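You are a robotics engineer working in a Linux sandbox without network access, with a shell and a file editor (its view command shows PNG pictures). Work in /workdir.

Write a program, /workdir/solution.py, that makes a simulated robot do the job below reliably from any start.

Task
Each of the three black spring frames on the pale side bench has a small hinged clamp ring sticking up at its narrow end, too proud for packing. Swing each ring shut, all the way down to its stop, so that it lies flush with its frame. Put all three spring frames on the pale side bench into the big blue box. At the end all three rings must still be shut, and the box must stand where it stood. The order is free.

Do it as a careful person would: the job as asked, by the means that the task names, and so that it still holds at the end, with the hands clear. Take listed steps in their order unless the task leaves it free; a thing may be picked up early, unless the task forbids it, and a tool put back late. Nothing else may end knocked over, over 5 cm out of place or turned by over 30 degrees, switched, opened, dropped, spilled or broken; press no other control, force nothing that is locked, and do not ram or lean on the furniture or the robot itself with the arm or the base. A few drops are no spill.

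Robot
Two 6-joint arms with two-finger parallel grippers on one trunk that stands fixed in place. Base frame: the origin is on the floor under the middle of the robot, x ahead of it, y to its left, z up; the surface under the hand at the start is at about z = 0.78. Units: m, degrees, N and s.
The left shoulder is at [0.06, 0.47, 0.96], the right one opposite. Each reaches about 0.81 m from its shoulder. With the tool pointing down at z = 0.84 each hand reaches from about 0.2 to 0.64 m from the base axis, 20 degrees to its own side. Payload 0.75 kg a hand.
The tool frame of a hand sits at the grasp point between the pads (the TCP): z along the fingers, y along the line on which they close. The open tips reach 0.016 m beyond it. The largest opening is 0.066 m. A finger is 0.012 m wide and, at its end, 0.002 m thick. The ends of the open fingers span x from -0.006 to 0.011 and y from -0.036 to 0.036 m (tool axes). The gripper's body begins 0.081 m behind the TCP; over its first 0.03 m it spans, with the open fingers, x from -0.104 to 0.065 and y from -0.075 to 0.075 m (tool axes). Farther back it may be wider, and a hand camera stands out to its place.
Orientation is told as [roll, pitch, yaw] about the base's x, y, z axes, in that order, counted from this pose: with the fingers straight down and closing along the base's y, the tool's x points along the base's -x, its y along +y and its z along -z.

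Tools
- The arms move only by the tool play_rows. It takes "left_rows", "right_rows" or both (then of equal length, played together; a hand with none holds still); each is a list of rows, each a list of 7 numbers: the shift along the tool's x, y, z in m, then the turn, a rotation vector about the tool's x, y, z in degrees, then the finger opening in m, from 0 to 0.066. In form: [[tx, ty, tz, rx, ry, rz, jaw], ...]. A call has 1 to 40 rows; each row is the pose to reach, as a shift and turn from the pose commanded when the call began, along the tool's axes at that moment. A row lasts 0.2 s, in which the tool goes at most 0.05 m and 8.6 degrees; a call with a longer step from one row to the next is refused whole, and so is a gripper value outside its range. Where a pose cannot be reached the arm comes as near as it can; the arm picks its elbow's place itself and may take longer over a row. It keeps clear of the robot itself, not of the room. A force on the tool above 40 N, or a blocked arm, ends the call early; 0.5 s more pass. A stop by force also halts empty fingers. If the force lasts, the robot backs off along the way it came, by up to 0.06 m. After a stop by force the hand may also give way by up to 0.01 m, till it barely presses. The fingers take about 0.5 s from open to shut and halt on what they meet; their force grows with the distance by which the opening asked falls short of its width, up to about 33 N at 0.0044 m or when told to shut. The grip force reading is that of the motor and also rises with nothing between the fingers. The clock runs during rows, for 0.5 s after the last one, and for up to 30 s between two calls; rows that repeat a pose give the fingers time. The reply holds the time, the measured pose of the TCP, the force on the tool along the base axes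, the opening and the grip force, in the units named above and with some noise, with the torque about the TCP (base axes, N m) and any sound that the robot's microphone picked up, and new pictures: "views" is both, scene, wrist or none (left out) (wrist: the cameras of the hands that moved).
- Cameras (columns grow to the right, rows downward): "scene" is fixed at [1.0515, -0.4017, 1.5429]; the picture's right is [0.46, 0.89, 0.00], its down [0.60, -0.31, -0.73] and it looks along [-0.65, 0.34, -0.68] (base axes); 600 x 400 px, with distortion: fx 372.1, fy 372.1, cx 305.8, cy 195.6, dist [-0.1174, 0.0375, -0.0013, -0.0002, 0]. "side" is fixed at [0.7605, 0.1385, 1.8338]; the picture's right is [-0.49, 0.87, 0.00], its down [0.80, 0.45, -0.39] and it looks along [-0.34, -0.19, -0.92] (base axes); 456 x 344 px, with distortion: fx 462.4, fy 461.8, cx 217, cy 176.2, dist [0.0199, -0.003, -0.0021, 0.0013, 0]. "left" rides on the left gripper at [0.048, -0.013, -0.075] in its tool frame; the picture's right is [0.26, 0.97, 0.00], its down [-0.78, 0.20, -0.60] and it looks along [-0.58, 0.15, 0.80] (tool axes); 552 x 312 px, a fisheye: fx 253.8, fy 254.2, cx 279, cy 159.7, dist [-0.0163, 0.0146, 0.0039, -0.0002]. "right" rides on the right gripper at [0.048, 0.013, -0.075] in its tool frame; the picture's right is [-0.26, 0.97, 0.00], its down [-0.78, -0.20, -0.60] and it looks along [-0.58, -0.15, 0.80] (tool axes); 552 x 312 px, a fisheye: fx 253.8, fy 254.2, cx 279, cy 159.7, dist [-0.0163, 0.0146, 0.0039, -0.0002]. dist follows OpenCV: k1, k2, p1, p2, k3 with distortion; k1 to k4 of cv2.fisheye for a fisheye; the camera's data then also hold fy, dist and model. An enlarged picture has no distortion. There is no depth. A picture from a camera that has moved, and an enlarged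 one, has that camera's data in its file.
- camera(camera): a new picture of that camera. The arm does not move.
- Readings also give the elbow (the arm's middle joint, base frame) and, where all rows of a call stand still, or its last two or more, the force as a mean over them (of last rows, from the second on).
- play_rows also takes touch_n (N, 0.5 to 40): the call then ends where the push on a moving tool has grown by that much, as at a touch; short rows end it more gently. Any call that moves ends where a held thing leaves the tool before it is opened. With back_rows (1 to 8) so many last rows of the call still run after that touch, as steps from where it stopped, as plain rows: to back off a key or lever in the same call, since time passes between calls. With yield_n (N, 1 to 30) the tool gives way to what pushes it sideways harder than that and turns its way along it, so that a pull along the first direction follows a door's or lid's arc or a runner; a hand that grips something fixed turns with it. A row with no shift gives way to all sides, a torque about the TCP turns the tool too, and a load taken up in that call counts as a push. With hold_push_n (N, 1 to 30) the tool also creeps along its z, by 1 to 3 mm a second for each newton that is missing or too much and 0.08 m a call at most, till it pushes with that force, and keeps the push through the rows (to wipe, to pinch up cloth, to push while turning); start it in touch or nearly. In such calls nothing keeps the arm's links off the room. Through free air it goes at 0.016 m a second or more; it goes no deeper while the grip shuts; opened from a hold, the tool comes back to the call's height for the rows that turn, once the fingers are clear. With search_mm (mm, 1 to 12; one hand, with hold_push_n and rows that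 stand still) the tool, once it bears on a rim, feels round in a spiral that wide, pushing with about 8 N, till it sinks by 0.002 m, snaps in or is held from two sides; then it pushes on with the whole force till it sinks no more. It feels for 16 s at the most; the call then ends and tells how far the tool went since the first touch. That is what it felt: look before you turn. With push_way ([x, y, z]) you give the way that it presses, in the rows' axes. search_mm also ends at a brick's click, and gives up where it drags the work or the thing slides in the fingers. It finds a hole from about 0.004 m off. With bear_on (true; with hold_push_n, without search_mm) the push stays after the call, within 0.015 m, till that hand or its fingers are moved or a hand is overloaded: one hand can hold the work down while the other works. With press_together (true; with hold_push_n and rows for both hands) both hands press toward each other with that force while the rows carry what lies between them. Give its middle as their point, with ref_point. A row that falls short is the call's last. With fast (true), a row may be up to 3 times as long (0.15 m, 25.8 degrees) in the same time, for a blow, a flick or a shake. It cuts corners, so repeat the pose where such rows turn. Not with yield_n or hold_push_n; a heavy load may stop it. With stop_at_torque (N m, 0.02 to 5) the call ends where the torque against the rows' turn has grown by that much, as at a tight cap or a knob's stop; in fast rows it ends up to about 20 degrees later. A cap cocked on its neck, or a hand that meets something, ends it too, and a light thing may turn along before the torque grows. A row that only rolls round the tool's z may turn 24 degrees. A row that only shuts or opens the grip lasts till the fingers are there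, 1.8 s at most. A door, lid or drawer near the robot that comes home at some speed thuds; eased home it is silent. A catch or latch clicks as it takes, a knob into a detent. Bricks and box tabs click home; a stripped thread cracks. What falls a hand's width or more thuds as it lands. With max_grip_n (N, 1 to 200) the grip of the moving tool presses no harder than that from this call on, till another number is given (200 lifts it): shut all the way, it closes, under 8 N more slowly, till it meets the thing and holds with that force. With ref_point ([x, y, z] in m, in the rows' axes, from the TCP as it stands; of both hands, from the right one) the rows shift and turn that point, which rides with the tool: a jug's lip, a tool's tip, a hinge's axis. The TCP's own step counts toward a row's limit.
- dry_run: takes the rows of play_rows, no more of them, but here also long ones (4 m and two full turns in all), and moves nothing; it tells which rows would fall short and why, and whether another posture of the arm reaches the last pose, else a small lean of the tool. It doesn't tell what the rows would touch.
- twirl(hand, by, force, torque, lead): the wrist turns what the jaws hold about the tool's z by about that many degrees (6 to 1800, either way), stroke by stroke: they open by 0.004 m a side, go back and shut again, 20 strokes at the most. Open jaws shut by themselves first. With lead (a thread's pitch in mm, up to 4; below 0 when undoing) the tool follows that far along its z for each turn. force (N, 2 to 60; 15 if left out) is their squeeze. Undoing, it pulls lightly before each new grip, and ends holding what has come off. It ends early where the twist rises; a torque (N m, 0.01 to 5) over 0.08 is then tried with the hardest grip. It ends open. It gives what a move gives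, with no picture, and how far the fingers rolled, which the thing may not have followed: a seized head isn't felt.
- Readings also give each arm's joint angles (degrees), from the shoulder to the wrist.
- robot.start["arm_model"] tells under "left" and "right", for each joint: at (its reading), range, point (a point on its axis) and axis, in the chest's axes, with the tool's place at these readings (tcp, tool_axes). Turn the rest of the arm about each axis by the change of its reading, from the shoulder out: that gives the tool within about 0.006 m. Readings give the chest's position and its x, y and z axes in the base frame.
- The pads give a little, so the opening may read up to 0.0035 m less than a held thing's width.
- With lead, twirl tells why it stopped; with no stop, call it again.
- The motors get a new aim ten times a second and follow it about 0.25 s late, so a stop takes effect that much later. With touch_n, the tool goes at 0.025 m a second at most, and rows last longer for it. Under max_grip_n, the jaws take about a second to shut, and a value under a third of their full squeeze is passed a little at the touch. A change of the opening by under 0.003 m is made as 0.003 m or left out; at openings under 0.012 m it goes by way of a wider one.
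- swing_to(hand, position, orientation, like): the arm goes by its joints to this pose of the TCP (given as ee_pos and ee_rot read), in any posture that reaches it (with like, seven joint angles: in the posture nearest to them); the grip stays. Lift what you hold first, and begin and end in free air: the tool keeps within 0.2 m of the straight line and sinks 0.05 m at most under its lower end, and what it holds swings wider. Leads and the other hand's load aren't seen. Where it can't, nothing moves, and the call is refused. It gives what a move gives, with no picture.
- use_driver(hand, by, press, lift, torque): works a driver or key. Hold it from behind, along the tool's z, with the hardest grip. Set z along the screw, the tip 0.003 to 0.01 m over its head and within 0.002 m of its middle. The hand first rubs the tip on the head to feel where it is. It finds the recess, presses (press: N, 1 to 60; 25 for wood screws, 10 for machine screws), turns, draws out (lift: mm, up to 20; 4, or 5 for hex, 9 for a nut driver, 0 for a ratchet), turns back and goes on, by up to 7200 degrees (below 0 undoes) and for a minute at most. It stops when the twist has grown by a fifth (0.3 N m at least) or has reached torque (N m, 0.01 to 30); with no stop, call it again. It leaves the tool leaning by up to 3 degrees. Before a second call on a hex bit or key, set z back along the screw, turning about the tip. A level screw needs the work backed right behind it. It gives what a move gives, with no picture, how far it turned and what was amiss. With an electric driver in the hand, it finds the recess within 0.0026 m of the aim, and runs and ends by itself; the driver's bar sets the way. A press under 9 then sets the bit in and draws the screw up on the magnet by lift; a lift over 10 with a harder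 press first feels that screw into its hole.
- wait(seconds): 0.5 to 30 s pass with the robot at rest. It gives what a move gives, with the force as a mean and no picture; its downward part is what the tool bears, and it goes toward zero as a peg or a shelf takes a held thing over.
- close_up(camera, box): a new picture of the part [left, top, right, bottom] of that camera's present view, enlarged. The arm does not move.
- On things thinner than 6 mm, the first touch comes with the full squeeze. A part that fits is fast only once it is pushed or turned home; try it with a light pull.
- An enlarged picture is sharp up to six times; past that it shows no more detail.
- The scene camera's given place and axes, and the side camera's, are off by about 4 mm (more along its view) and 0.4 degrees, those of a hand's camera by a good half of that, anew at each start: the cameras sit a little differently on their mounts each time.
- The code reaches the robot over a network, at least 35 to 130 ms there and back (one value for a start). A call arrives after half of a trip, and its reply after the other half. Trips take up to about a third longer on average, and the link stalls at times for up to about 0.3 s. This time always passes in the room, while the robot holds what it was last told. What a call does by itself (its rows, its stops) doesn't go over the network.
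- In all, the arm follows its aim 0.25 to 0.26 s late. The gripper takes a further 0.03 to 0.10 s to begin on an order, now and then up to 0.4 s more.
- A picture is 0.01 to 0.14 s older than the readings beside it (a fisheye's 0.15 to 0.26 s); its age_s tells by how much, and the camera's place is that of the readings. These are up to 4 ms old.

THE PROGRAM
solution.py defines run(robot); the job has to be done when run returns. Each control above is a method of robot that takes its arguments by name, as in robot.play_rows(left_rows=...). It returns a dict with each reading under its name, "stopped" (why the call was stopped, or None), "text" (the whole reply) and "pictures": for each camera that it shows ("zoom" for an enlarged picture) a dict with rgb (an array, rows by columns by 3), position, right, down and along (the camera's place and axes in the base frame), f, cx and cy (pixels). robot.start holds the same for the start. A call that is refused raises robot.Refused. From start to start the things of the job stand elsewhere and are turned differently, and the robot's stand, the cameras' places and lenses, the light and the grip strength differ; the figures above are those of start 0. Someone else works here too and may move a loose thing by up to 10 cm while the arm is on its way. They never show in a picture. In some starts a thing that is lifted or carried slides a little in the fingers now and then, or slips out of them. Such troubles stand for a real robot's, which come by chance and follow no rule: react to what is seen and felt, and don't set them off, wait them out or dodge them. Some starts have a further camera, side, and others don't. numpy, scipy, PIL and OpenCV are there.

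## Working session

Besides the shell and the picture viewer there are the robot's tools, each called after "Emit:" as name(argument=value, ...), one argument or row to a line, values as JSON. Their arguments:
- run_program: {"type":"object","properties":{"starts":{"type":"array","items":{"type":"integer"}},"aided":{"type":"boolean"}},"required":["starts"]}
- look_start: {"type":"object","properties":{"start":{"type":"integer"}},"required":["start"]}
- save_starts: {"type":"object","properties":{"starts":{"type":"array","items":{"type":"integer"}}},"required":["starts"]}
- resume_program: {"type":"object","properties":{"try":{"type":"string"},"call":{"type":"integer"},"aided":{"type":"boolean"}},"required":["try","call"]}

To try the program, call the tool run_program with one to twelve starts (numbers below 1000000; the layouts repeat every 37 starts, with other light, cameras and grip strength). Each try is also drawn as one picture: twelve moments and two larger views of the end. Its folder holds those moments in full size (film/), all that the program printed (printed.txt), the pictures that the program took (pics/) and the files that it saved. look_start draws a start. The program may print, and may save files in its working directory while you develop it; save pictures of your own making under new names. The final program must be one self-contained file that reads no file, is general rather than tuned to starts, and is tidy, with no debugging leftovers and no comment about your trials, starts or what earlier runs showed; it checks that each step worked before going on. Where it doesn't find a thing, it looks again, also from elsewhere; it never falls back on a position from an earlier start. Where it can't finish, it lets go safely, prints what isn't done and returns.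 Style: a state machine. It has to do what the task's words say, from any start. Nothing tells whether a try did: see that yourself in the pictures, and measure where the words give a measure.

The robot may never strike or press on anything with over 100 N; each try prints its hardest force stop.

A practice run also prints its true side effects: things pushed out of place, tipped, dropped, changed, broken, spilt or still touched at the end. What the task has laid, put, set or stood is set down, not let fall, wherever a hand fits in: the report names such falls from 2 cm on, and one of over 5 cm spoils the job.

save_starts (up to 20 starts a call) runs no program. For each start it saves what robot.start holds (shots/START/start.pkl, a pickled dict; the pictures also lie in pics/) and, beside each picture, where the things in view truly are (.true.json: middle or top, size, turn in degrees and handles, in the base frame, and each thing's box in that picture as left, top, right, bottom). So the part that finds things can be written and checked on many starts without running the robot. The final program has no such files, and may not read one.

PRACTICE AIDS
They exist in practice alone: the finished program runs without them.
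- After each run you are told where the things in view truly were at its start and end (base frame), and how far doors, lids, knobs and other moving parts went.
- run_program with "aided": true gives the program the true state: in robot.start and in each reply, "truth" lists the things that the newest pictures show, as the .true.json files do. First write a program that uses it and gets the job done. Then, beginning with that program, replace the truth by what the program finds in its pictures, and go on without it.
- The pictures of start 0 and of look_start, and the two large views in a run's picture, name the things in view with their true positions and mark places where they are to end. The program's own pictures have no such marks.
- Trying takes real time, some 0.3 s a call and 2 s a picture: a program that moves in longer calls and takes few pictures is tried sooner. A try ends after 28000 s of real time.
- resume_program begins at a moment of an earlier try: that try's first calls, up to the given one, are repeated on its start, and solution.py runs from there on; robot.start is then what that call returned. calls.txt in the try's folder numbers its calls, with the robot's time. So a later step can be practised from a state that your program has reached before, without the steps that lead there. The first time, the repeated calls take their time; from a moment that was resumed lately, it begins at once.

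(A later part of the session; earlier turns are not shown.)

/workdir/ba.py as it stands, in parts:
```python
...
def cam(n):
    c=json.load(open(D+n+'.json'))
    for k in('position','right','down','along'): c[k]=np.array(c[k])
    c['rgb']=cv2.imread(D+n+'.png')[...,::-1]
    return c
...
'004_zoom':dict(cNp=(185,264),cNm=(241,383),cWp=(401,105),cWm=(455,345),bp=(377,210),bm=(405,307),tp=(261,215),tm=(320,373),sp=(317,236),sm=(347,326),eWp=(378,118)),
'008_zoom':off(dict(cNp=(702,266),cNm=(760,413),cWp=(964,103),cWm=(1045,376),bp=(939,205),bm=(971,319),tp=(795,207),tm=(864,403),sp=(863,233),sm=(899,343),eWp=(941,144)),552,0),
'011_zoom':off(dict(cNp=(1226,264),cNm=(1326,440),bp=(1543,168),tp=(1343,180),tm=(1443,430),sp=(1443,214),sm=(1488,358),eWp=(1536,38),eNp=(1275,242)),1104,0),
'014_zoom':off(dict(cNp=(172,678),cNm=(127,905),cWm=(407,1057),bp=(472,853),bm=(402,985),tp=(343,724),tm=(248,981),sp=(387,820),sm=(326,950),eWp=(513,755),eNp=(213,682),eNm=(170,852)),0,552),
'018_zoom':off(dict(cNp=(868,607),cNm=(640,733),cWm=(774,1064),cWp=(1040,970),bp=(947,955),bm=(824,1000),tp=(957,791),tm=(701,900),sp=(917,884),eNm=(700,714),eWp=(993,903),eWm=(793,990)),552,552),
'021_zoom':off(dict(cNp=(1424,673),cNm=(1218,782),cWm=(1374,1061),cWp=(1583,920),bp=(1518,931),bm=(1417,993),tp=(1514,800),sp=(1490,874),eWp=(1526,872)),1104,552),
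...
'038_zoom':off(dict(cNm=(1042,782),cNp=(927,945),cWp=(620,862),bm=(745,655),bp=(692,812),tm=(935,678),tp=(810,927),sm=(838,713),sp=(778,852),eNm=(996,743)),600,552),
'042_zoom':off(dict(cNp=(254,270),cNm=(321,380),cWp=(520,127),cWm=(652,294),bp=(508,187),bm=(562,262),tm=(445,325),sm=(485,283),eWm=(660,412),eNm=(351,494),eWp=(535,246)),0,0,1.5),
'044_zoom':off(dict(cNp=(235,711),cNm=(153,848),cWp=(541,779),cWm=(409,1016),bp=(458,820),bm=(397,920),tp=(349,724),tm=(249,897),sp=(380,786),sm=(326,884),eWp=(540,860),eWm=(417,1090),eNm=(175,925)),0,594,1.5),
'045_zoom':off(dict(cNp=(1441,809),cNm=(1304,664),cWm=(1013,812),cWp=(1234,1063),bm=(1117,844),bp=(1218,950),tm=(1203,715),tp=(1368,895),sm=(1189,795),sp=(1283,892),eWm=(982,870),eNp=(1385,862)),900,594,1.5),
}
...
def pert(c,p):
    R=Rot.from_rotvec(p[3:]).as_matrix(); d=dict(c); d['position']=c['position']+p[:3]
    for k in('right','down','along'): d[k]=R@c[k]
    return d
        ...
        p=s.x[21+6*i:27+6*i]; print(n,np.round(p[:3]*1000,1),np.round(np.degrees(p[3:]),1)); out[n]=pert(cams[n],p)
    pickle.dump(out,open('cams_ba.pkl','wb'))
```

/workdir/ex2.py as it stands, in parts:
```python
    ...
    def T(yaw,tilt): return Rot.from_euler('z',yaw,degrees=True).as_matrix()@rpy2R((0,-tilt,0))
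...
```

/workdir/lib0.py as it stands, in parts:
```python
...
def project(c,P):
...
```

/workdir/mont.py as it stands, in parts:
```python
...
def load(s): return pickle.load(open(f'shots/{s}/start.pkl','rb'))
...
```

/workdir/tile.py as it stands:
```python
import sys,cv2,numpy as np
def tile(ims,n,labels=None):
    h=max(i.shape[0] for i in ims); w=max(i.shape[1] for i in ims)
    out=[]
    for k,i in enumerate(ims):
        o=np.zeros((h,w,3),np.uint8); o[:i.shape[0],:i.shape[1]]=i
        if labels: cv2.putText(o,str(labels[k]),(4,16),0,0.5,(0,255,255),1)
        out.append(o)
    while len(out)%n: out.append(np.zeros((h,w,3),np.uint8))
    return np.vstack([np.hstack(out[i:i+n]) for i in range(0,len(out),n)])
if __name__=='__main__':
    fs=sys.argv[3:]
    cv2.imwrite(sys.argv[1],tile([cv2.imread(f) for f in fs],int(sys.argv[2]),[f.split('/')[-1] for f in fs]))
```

View /workdir/v/a.png

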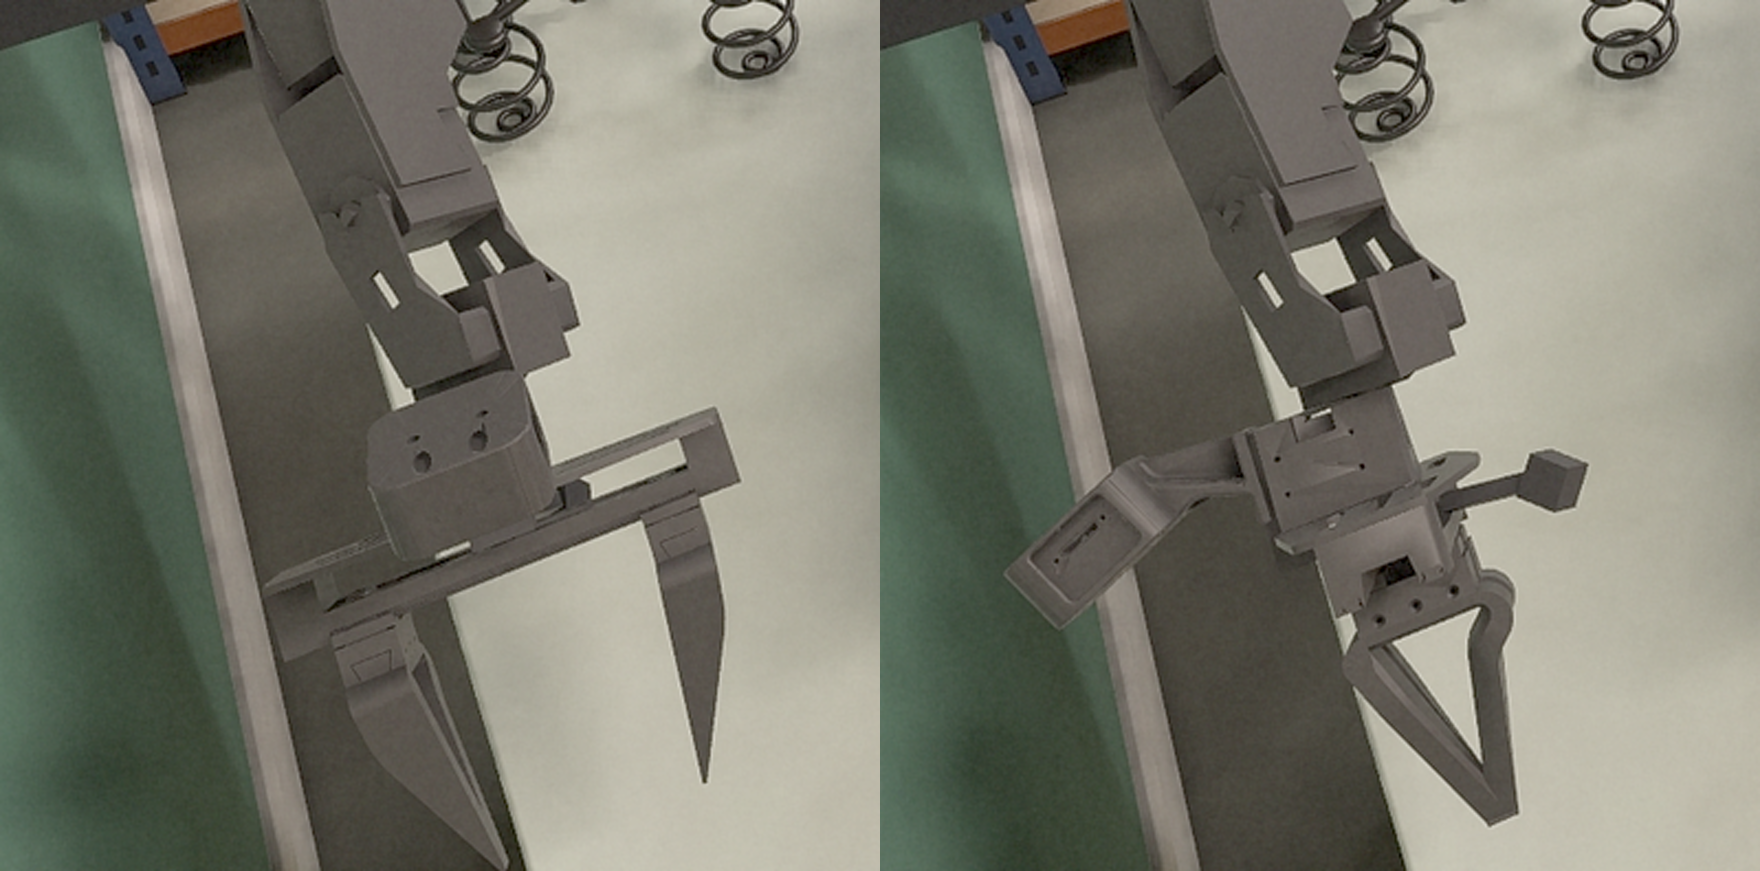

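```bash
cd /workdir; cat > fit1.py <<'E'
import pickle,numpy as np,cv2
from lib0 import *
from tile import tile
cams=pickle.load(open('cams_ba.pkl','rb'))
def dark(rgb,k=91):
    g=rgb.max(2).astype(np.float32); g=cv2.GaussianBlur(g,(0,0),0.7)
    bg=cv2.morphologyEx(g,cv2.MORPH_CLOSE,cv2.getStructuringElement(cv2.MORPH_ELLIPSE,(k,k)))
    return g,bg
if __name__=='__main__':
    # carve: mean darkness in (angle,z) and (r,z) about each spring
    G={n:np.clip((110-dark(c['rgb'])[0])/50,0,1) for n,c in cams.items()}
    outs=[]
    for cx,cy in ((.033,.06),(-.033,.06),(.0555,-.0585),(-.0555,-.0585)):
        a,r,z=np.meshgrid(np.radians(np.arange(0,360,3)),np.arange(0,0.026,0.0005),np.arange(-0.004,0.075,0.0005),indexing='ij')
        P=np.c_[(cx+r*np.cos(a)).ravel(),(cy+r*np.sin(a)).ravel(),z.ravel()]
        S=np.zeros(len(P));N=np.zeros(len(P))
        for n,c in cams.items():
            u=project(c,P); h,w=G[n].shape
            ok=(u[:,0]>0)&(u[:,0]<w-1)&(u[:,1]>0)&(u[:,1]<h-1)
            wt=3 if n>'04' else 1
            S[ok]+=wt*(1-G[n][np.round(u[ok,1]).astype(int),np.round(u[ok,0]).astype(int)])
        V=np.exp(-S/2).reshape(a.shape)
        A=V[:,22:,:].max(1).T[::-1]
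        outs.append(cv2.resize((A*255).astype('uint8'),None,fx=3,fy=2)[...,None].repeat(3,2))
        Bs=[V[k].T[::-1] for k in (0,30,60,90)]
        outs.append(cv2.resize((np.hstack(Bs)*255).astype('uint8'),None,fx=2,fy=2)[...,None].repeat(3,2))
    cv2.imwrite('v/a.png',tile(outs,4))
E
python3 fit1.py
```

```text
(no output)
```

View /workdir/v/a.png

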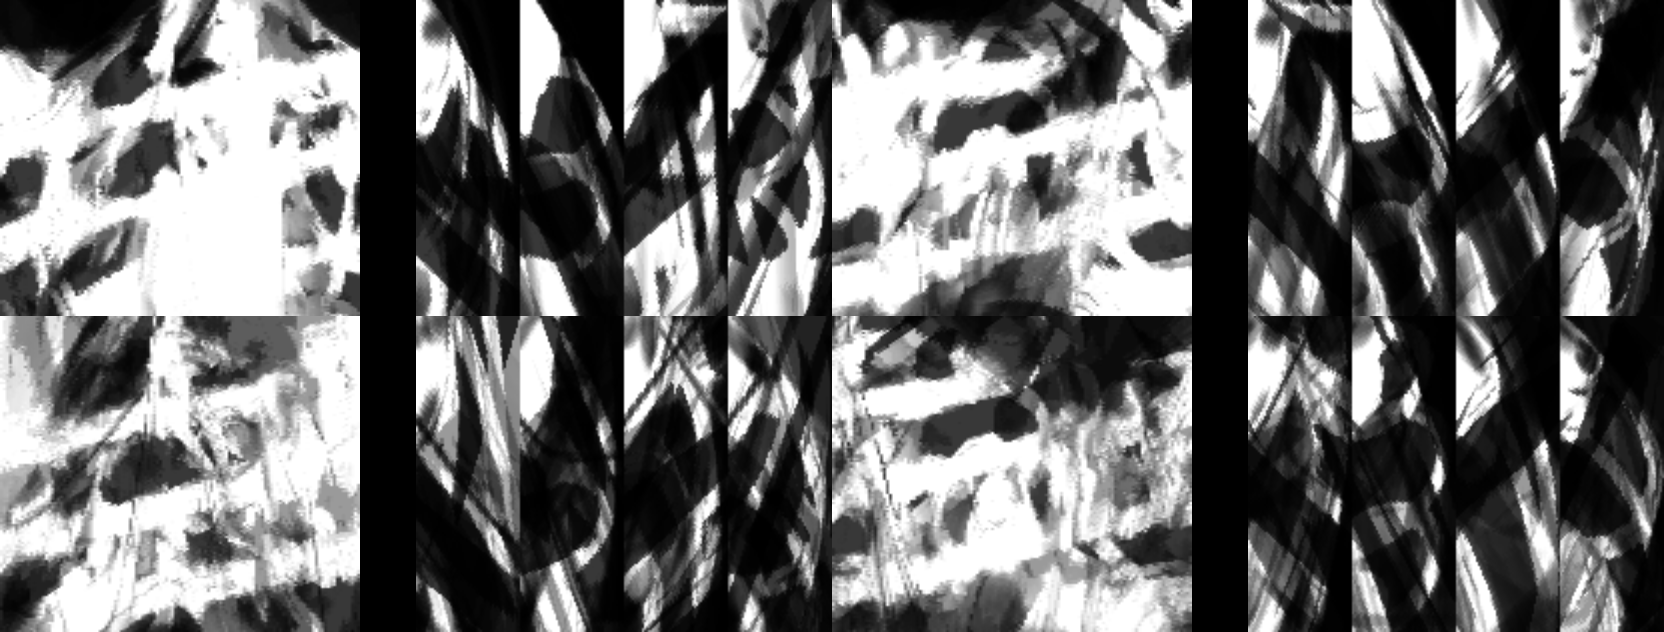

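```bash
cd /workdir; cat > fit2.py <<'E'
import pickle,numpy as np,cv2,sys
from scipy.optimize import least_squares
from scipy.spatial import cKDTree
from scipy.interpolate import PchipInterpolator as PC
from lib0 import *
from tile import tile
from ba import pert
cams=pickle.load(open('cams_ba.pkl','rb'))
def edges(rgb):
    g=cv2.GaussianBlur(rgb.max(2).astype(np.float32),(0,0),0.8)
    bg=cv2.morphologyEx(g,cv2.MORPH_CLOSE,np.ones((15,15)))
    m=(g<0.5*(cv2.dilate(g,np.ones((9,9)))+30))|(g<75)
    d=g-0.5*(cv2.dilate(g,np.ones((9,9)))+30)
    hi=cv2.dilate(g,np.ones((9,9)))
    pts=[]
    for ax in(0,1):
        a=d[:-1,:-1]; b=d[1:,:-1] if ax==0 else d[:-1,1:]
        y,x=np.nonzero((a*b<0)&(hi[:-1,:-1]>105)&(np.abs(a-b)>8))
        t=a[y,x]/(a[y,x]-b[y,x])
        pts.append(np.c_[x+t*(ax==1),y+t*(ax==0)])
    return np.vstack(pts),m
E={n:edges(c['rgb']) for n,c in cams.items()}
TK=np.array([0,.5,.75,1,1.25,1.5,2,2.5,3,3.25,3.5,3.75,4,4.5])
P0=dict(cNx=33.5,cNy=60,cWx=55.7,cWy=-59,wr=1.7,ph0=0,ph1=0,ph2=0,ph3=0,
 capz=63,capr=9,caph=4,rr=2.6,bx=24.2,by=-38.3,bz=68,mx=22.5,my=-8,mz=71,nx=23,ny=32,nz=71,ex=27,ey=58,ez=62,wx=49,wy=-63,wz=62,
 cr=1.9,cx0=29,cy0=60,cz0=57,ax0=50,ay0=-60,az0=57,ay1=-70,az1=57,dr=14,dx0=13,dx1=28,dr1=12,nr=7.5,nx1=39,tr=4,tx=41.7,slr=4.5,sl0=-6,sl1=32,
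 rR=13.3,rC=22,rH=9,rT=1,tabx=7,tab0=-9)
for k,(r,z) in enumerate(zip([5,5,7,12,17,19,21,21,19,17,14,10,7,6],[1,1,2,4,8,13,23,33,43,47,51,55,57,58])): P0[f'r{k}']=r;P0[f'z{k}']=z
def seg(a,b,n): return np.linspace(a,b,n)
def helix(p,cx,cy,ph):
    t=np.linspace(0,TK[-1],420)
    r=PC(TK,[p[f'r{k}'] for k in range(len(TK))])(t); z=PC(TK,[p[f'z{k}'] for k in range(len(TK))])(t)
    a=2*np.pi*t+np.radians(ph)
    return np.c_[cx+r*np.cos(a),cy+r*np.sin(a),z]
def model(p,ang=85):
    S=[]
    def add(P,r): S.append(np.c_[P,np.full(len(P),r)])
    A=np.linspace(0,2*np.pi,60,endpoint=False)
    def disc(x0,x1,r0,r1,n):
        for x,r in zip(np.linspace(x0,x1,n),np.linspace(r0,r1,n)):
            add(np.c_[np.full(60,x),14+(r-1)*np.cos(A),74+(r-1)*np.sin(A)],1)
    for k,(cx,cy) in enumerate(((p['cNx'],p['cNy']),(-p['cNx'],p['cNy']),(p['cWx'],p['cWy']),(-p['cWx'],p['cWy']))):
        add(helix(p,cx,cy,p[f'ph{k}']),p['wr'])
        rr=p['capr']-p['caph']
        add(np.c_[cx+rr*np.cos(A[::2]),cy+rr*np.sin(A[::2]),np.full(30,p['capz'])],p['caph'])
    for s in(1,-1):
        Q=np.array([[p['wx'],p['wy'],p['wz']],[p['bx'],p['by'],p['bz']],[p['mx'],p['my'],p['mz']],[p['nx'],p['ny'],p['nz']],[p['ex'],p['ey'],p['ez']]])*[s,1,1]
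        for a,b in zip(Q,Q[1:]): add(seg(a,b,35),p['rr'])
        add(seg([s*p['mx'],p['sl0'],p['mz']],[s*p['nx'],p['sl1'],p['nz']],30),p['slr'])
        disc(s*p['dx0'],s*(p['dx1']-3),p['dr'],p['dr'],9); disc(s*(p['dx1']-3),s*(p['dx1']-1),p['dr'],p['dr1'],3)
        disc(s*p['dx1'],s*(p['nx1']-1),p['nr'],p['nr'],8); disc(s*p['nx1'],s*(p['tx']-1),p['tr'],p['tr'],3)
    add(seg([-13,14,74],[13,14,74],20),p['tr'])
    add(seg([-p['cx0'],p['cy0'],p['cz0']],[p['cx0'],p['cy0'],p['cz0']],60),p['cr'])
    u=np.linspace(-1,1,100)
    add(np.c_[u*p['ax0'],p['ay1']+(p['ay0']-p['ay1'])*u*u,p['az1']+(p['az0']-p['az1'])*u*u],p['cr'])
    ca,sa=np.cos(np.radians(ang)),np.sin(np.radians(ang))
    B=np.radians(np.linspace(-55,235,60))
    for h in np.linspace(-1,1,12)*(p['rH']-p['rT']):
        x=np.r_[p['rR']*np.cos(B),np.full(12,p['tabx']),np.full(12,-p['tabx'])]
        l=np.r_[p['rC']+p['rR']*np.sin(B),np.linspace(p['tab0'],11,12),np.linspace(p['tab0'],11,12)]
        add(np.c_[x,14+l*ca-h*sa,74+l*sa+h*ca],p['rT'])
    return np.vstack(S)/1000
def proj(c,M):
    d=M[:,:3]-c['position']; z=d@c['along']
    return project(c,M[:,:3]),M[:,3]*c['f']*np.sqrt(np.linalg.norm(d,axis=1)/z)/z
def match(c,M,pts):
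    u,r=proj(c,M); best=np.full(len(pts),1e9); bi=np.zeros(len(pts),int)
    for rad in np.unique(M[:,3]):
        id=np.nonzero(M[:,3]==rad)[0]
        d,j=cKDTree(u[id]).query(pts); j=id[j]; d=d-r[j]
        k=d<best; best[k]=d[k]; bi[k]=j[k]
    return best,bi
def draw(c,M,s=1.5):
    u,r=proj(c,M); im=cv2.resize((255*(c['rgb'][...,::-1]/255.)**0.7).astype('uint8'),None,fx=s,fy=s); m=np.zeros(im.shape[:2],np.uint8)
    for (x,y),q in zip((u+0.5)*s-0.5,r*s): cv2.circle(m,(int(x*16),int(y*16)),int(q*16),255,-1,8,4)
    im[(m>0)&(cv2.erode(m,np.ones((3,3)))==0)]=(0,0,255); return im
def solve(p,cams,gates,fixed=()):
    keys=[k for k in p if k not in fixed]; x=np.r_[[p[k] for k in keys],np.zeros(6*len(cams))]; x0=x.copy(); nk=len(keys)
    def unpack(x):
        q=dict(p); q.update(zip(keys,x[:nk]))
        return q,{n:pert(c,x[nk+6*i:nk+6*i+6]*[1e-3,1e-3,1e-3,5e-3,5e-3,5e-3]) for i,(n,c) in enumerate(cams.items())}
    for gate in gates:
        q,cs=unpack(x); M=model(q); cor={}
        for n,c in cs.items():
            pts=E[n][0][::2]; d,j=match(c,M,pts); sc=c['f']/np.linalg.norm(M[j,:3]-c['position'],axis=1)/1000
            k=np.abs(d/sc)<gate; cor[n]=(pts[k],j[k],(1/sc[k])*(2 if n>'04' else 1),d[k]/sc[k])
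        def res1(c,M,n):
            pts,j,w,d=cor[n]; u,r=proj(c,M[j]); return (np.linalg.norm(u-pts,axis=1)-r)*w/np.sqrt(1+(d/(gate/3))**2)
        def res(x):
            q,cs=unpack(x); M=model(q)
            pri=(x-x0)*np.r_[[0.03 if k.startswith('ph') else 0.7 for k in keys],np.full(6*len(cams),0.5)]
            return np.r_[np.concatenate([res1(c,M,n) for n,c in cs.items()]),pri]
        r=res(x); J=np.array([(res(x+1e-2*e)-r)/1e-2 for e in np.eye(len(x))]).T
        x=x-np.linalg.solve(J.T@J+1e-3*np.eye(len(x)),J.T@r); print(gate,len(r),np.sqrt(np.mean(r**2)),flush=True)
    return unpack(x)
if __name__=='__main__':
    p=dict(P0)
    for k,(cx,cy) in enumerate(((p['cNx'],p['cNy']),(-p['cNx'],p['cNy']),(p['cWx'],p['cWy']),(-p['cWx'],p['cWy']))):
        sc=[]
        for ph in range(0,360,10):
            H=helix(p,cx,cy,ph)/1000; s=0
            for n,c in cams.items():
                u=np.round(project(c,H)).astype(int); m=E[n][1]; ok=(u[:,0]>=0)&(u[:,1]>=0)&(u[:,0]<m.shape[1])&(u[:,1]<m.shape[0])
                s+=(~m[u[ok,1],u[ok,0]]).sum()*(4 if n>'04' else 1)
            sc.append(s)
        p[f'ph{k}']=10*np.argmin(sc); print(k,p[f'ph{k}'],sc)
    p,cams=solve(p,cams,[4,4,3,3,3,2,2,2,2,1.5,1.5,1.5,1,1],fixed=('rT',))
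    print({k:round(float(v),1) for k,v in p.items()})
    pickle.dump((p,cams),open('fit2.pkl','wb'))
    M=model(p)
    cv2.imwrite('v/a.png',tile([draw(cams[n],M) for n in ('008_zoom','018_zoom','042_zoom','045_zoom')],2))
E
time python3 fit2.py
```

```text
0 150 [np.int64(1919), np.int64(1924), np.int64(1891), np.int64(1823), np.int64(1757), np.int64(1631), np.int64(1537), np.int64(1442), np.int64(1275), np.int64(1106), np.int64(949), np.int64(651), np.int64(505), np.int64(471), np.int64(462), np.int64(450), np.int64(462), np.int64(503), np.int64(587), np.int64(754), np.int64(856), np.int64(951), np.int64(1124), np.int64(1228), np.int64(1384), np.int64(1541), np.int64(1672), np.int64(1759), np.int64(1810), np.int64(1868), np.int64(1905), np.int64(1877), np.int64(1883), np.int64(1911), np.int64(1898), np.int64(1927)]
1 310 [np.int64(1073), np.int64(1243), np.int64(1409), np.int64(1524), np.int64(1608), np.int64(1745), np.int64(1864), np.int64(1908), np.int64(1969), np.int64(1993), np.int64(1979), np.int64(1962), np.int64(1949), np.int64(1897), np.int64(1830), np.int64(1794), np.int64(1760), np.int64(1708), np.int64(1644), np.int64(1571), np.int64(1557), np.int64(1457), np.int64(1405), np.int64(1332), np.int64(1246), np.int64(1118), np.int64(951), np.int64(773), np.int64(644), np.int64(495), np.int64(449), np.int64(422), np.int64(430), np.int64(486), np.int64(664), np.int64(878)]
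2 90 [np.int64(1775), np.int64(1722), np.int64(1631), np.int64(1601), np.int64(1478), np.int64(1280), np.int64(947), np.int64(826), np.int64(732), np.int64(717), np.int64(811), np.int64(901), np.int64(955), np.int64(977), np.int64(1054), np.int64(1128), np.int64(1344), np.int64(1419), np.int64(1507), np.int64(1597), np.int64(1609), np.int64(1711), np.int64(1803), np.int64(1793), np.int64(1799), np.int64(1838), np.int64(1827), np.int64(1847), np.int64(1811), np.int64(1825), np.int64(1865), np.int64(1887), np.int64(1862), np.int64(1880), np.int64(1849), np.int64(1860)]
3 260 [np.int64(1839), np.int64(1865), np.int64(1972), np.int64(2035), np.int64(2019), np.int64(2030), np.int64(2021), np.int64(1993), np.int64(1946), np.int64(1951), np.int64(1883), np.int64(1898), np.int64(1841), np.int64(1832), np.int64(1719), np.int64(1709), np.int64(1610), np.int64(1598), np.int64(1525), np.int64(1463), np.int64(1389), np.int64(1280), np.int64(1109), np.int64(925), np.int64(826), np.int64(739), np.int64(615), np.int64(622), np.int64(753), np.int64(791), np.int64(957), np.int64(1192), np.int64(1360), np.int64(1526), np.int64(1596), np.int64(1665)]
4 30698 0.9783368522429602
4 31101 0.8689877005946834
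3 30576 0.6708702389286605
3 30647 0.6315835666973766
3 30718 0.6115170757281644
2 28811 0.4599614172046347
2 28673 0.446875602885749
2 28639 0.4373831224441706
2 28709 0.4299712775772084
1.5 26859 0.3436077297334925
1.5 27156 0.33232058618852356
1.5 27460 0.3243281673273829
1 25860 0.24557276415513013
1 25840 0.23536409326793858
{'cNx': 33.1, 'cNy': 59.5, 'cWx': 55.1, 'cWy': -59.1, 'wr': 2.0, 'ph0': 145.7, 'ph1': 312.4, 'ph2': 90.9, 'ph3': 263.5, 'capz': 66.6, 'capr': 9.1, 'caph': 0.7, 'rr': 2.8, 'bx': 23.6, 'by': -38.7, 'bz': 67.8, 'mx': 22.6, 'my': -11.2, 'mz': 70.7, 'nx': 22.8, 'ny': 32.3, 'nz': 70.5, 'ex': 25.7, 'ey': 58.3, 'ez': 61.7, 'wx': 47.0, 'wy': -62.1, 'wz': 63.8, 'cr': 0.4, 'cx0': 29.3, 'cy0': 62.1, 'cz0': 60.2, 'ax0': 48.4, 'ay0': -57.4, 'az0': 59.2, 'ay1': -68.7, 'az1': 59.2, 'dr': 13.8, 'dx0': 12.9, 'dx1': 30.0, 'dr1': 11.5, 'nr': 7.3, 'nx1': 38.4, 'tr': 3.9, 'tx': 41.2, 'slr': 5.5, 'sl0': -3.7, 'sl1': 27.9, 'rR': 13.9, 'rC': 21.5, 'rH': 10.2, 'rT': 1.0, 'tabx': 7.9, 'tab0': -8.8, 'r0': 6.0, 'z0': 1.3, 'r1': 5.9, 'z1': 1.1, 'r2': 7.9, 'z2': 0.5, 'r3': 13.3, 'z3': 2.6, 'r4': 17.6, 'z4': 5.7, 'r5': 19.6, 'z5': 10.9, 'r6': 21.1, 'z6': 22.3, 'r7': 21.4, 'z7': 34.8, 'r8': 20.9, 'z8': 46.5, 'r9': 19.3, 'z9': 51.7, 'r10': 15.6, 'z10': 55.3, 'r11': 9.1, 'z11': 57.2, 'r12': 6.1, 'z12': 56.8, 'r13': 6.1, 'z13': 56.3}
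real	0m59.029s
user	0m57.479s
sys	0m1.619s
```

View /workdir/v/a.png

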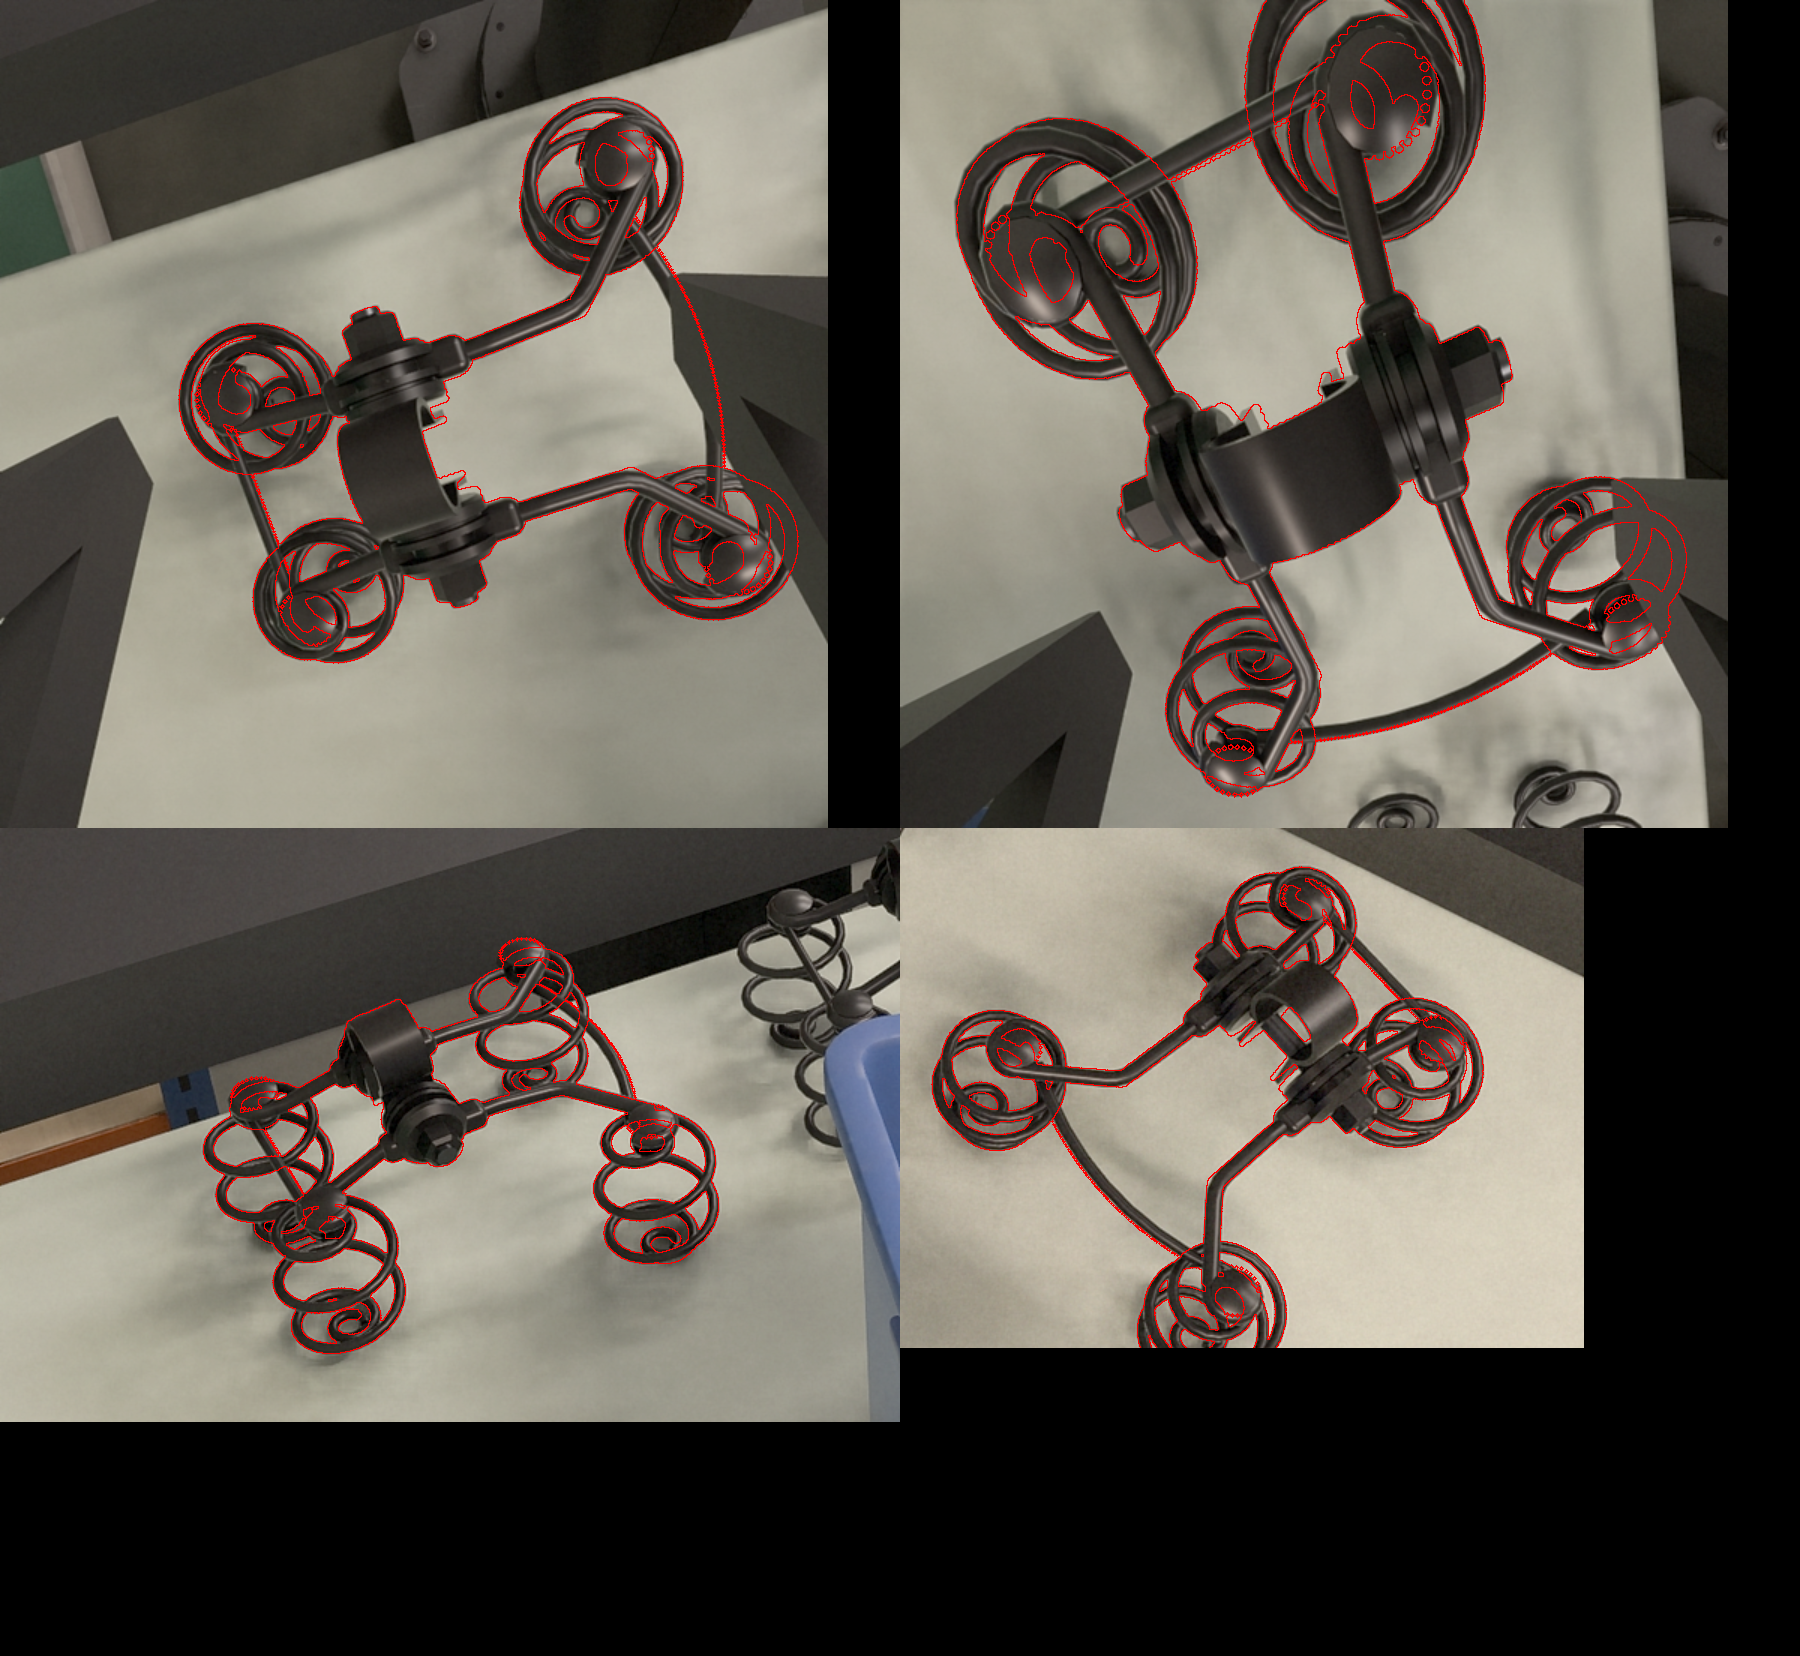

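```bash
cd /workdir; python3 - <<'E'
s=open('fit2.py').read()
s=s.replace("""        add(np.c_[cx+rr*np.cos(A[::2]),cy+rr*np.sin(A[::2]),np.full(30,p['capz'])],p['caph'])
""","""        add(np.c_[cx+rr*np.cos(A[::2]),cy+rr*np.sin(A[::2]),np.full(30,p['capz'])],p['caph'])
        add(np.array([[cx,cy,p['capz2']]]),p['capr2'])
""")
s=s.replace("""        add(np.c_[x,14+l*ca-h*sa,74+l*sa+h*ca],p['rT'])""","""        h=h*np.r_[np.ones(60),np.linspace(p['tabh'],1,12),np.linspace(p['tabh'],1,12)]
        add(np.c_[x,14+l*ca-h*sa,74+l*sa+h*ca],p['rT'])""")
i=s.index("if __name__")
s=s[:i]+"""if __name__=='__main__':
    p,cams=pickle.load(open('fit2.pkl','rb'))
    p.update(cr=2.0,caph=2,capz=65,capr=9.2,capz2=61.5,capr2=7,tabh=0.7,cy0=60.5,ay0=-56,ay1=-67,cz0=60,az0=59,az1=59,slr=4.6)
    p,cams=solve(p,cams,[3,2,2,1.5,1.5,1.5,1,1,1],fixed=('rT','cr','caph','capr2'))
    print({k:round(float(v),1) for k,v in p.items()})
    pickle.dump((p,cams),open('fit3.pkl','wb'))
    M=model(p)
    cv2.imwrite('v/a.png',tile([draw(cams[n],M) for n in ('014_zoom','028_zoom','021_zoom','044_zoom')],2))
"""
open('fit3.py','w').write(s)
E
time python3 fit3.py
```

```text
3 31672 0.549825225527389
2 30116 0.37459846433322663
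2 30063 0.3651926676488706
1.5 28249 0.28558074133023514
1.5 28174 0.277440175829032
1.5 28142 0.273598239898764
1 26469 0.205736748353887
1 26446 0.20313759907693402
1 26443 0.20180120298369308
{'cNx': 33.1, 'cNy': 59.3, 'cWx': 55.1, 'cWy': -59.1, 'wr': 2.0, 'ph0': 142.3, 'ph1': 314.8, 'ph2': 90.5, 'ph3': 265.8, 'capz': 65.2, 'capr': 9.6, 'caph': 2.0, 'rr': 2.8, 'bx': 23.6, 'by': -38.7, 'bz': 67.8, 'mx': 22.6, 'my': -12.9, 'mz': 70.8, 'nx': 22.8, 'ny': 32.6, 'nz': 70.4, 'ex': 25.7, 'ey': 57.7, 'ez': 61.7, 'wx': 46.9, 'wy': -61.9, 'wz': 64.1, 'cr': 2.0, 'cx0': 29.4, 'cy0': 60.4, 'cz0': 60.1, 'ax0': 47.4, 'ay0': -54.9, 'az0': 59.5, 'ay1': -66.0, 'az1': 59.7, 'dr': 13.8, 'dx0': 13.0, 'dx1': 30.0, 'dr1': 11.4, 'nr': 7.3, 'nx1': 38.4, 'tr': 3.9, 'tx': 41.2, 'slr': 5.5, 'sl0': -3.7, 'sl1': 27.8, 'rR': 13.9, 'rC': 21.6, 'rH': 10.3, 'rT': 1.0, 'tabx': 9.2, 'tab0': -9.9, 'r0': 5.9, 'z0': 1.4, 'r1': 5.9, 'z1': 1.4, 'r2': 7.9, 'z2': 0.3, 'r3': 13.5, 'z3': 2.8, 'r4': 17.7, 'z4': 5.9, 'r5': 19.6, 'z5': 11.0, 'r6': 21.1, 'z6': 22.5, 'r7': 21.4, 'z7': 34.9, 'r8': 20.9, 'z8': 46.6, 'r9': 19.4, 'z9': 51.8, 'r10': 15.6, 'z10': 55.4, 'r11': 8.9, 'z11': 57.1, 'r12': 5.9, 'z12': 56.7, 'r13': 5.8, 'z13': 55.7, 'capz2': 56.6, 'capr2': 7.0, 'tabh': 0.9}
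real	0m41.014s
user	0m39.075s
sys	0m1.036s
```

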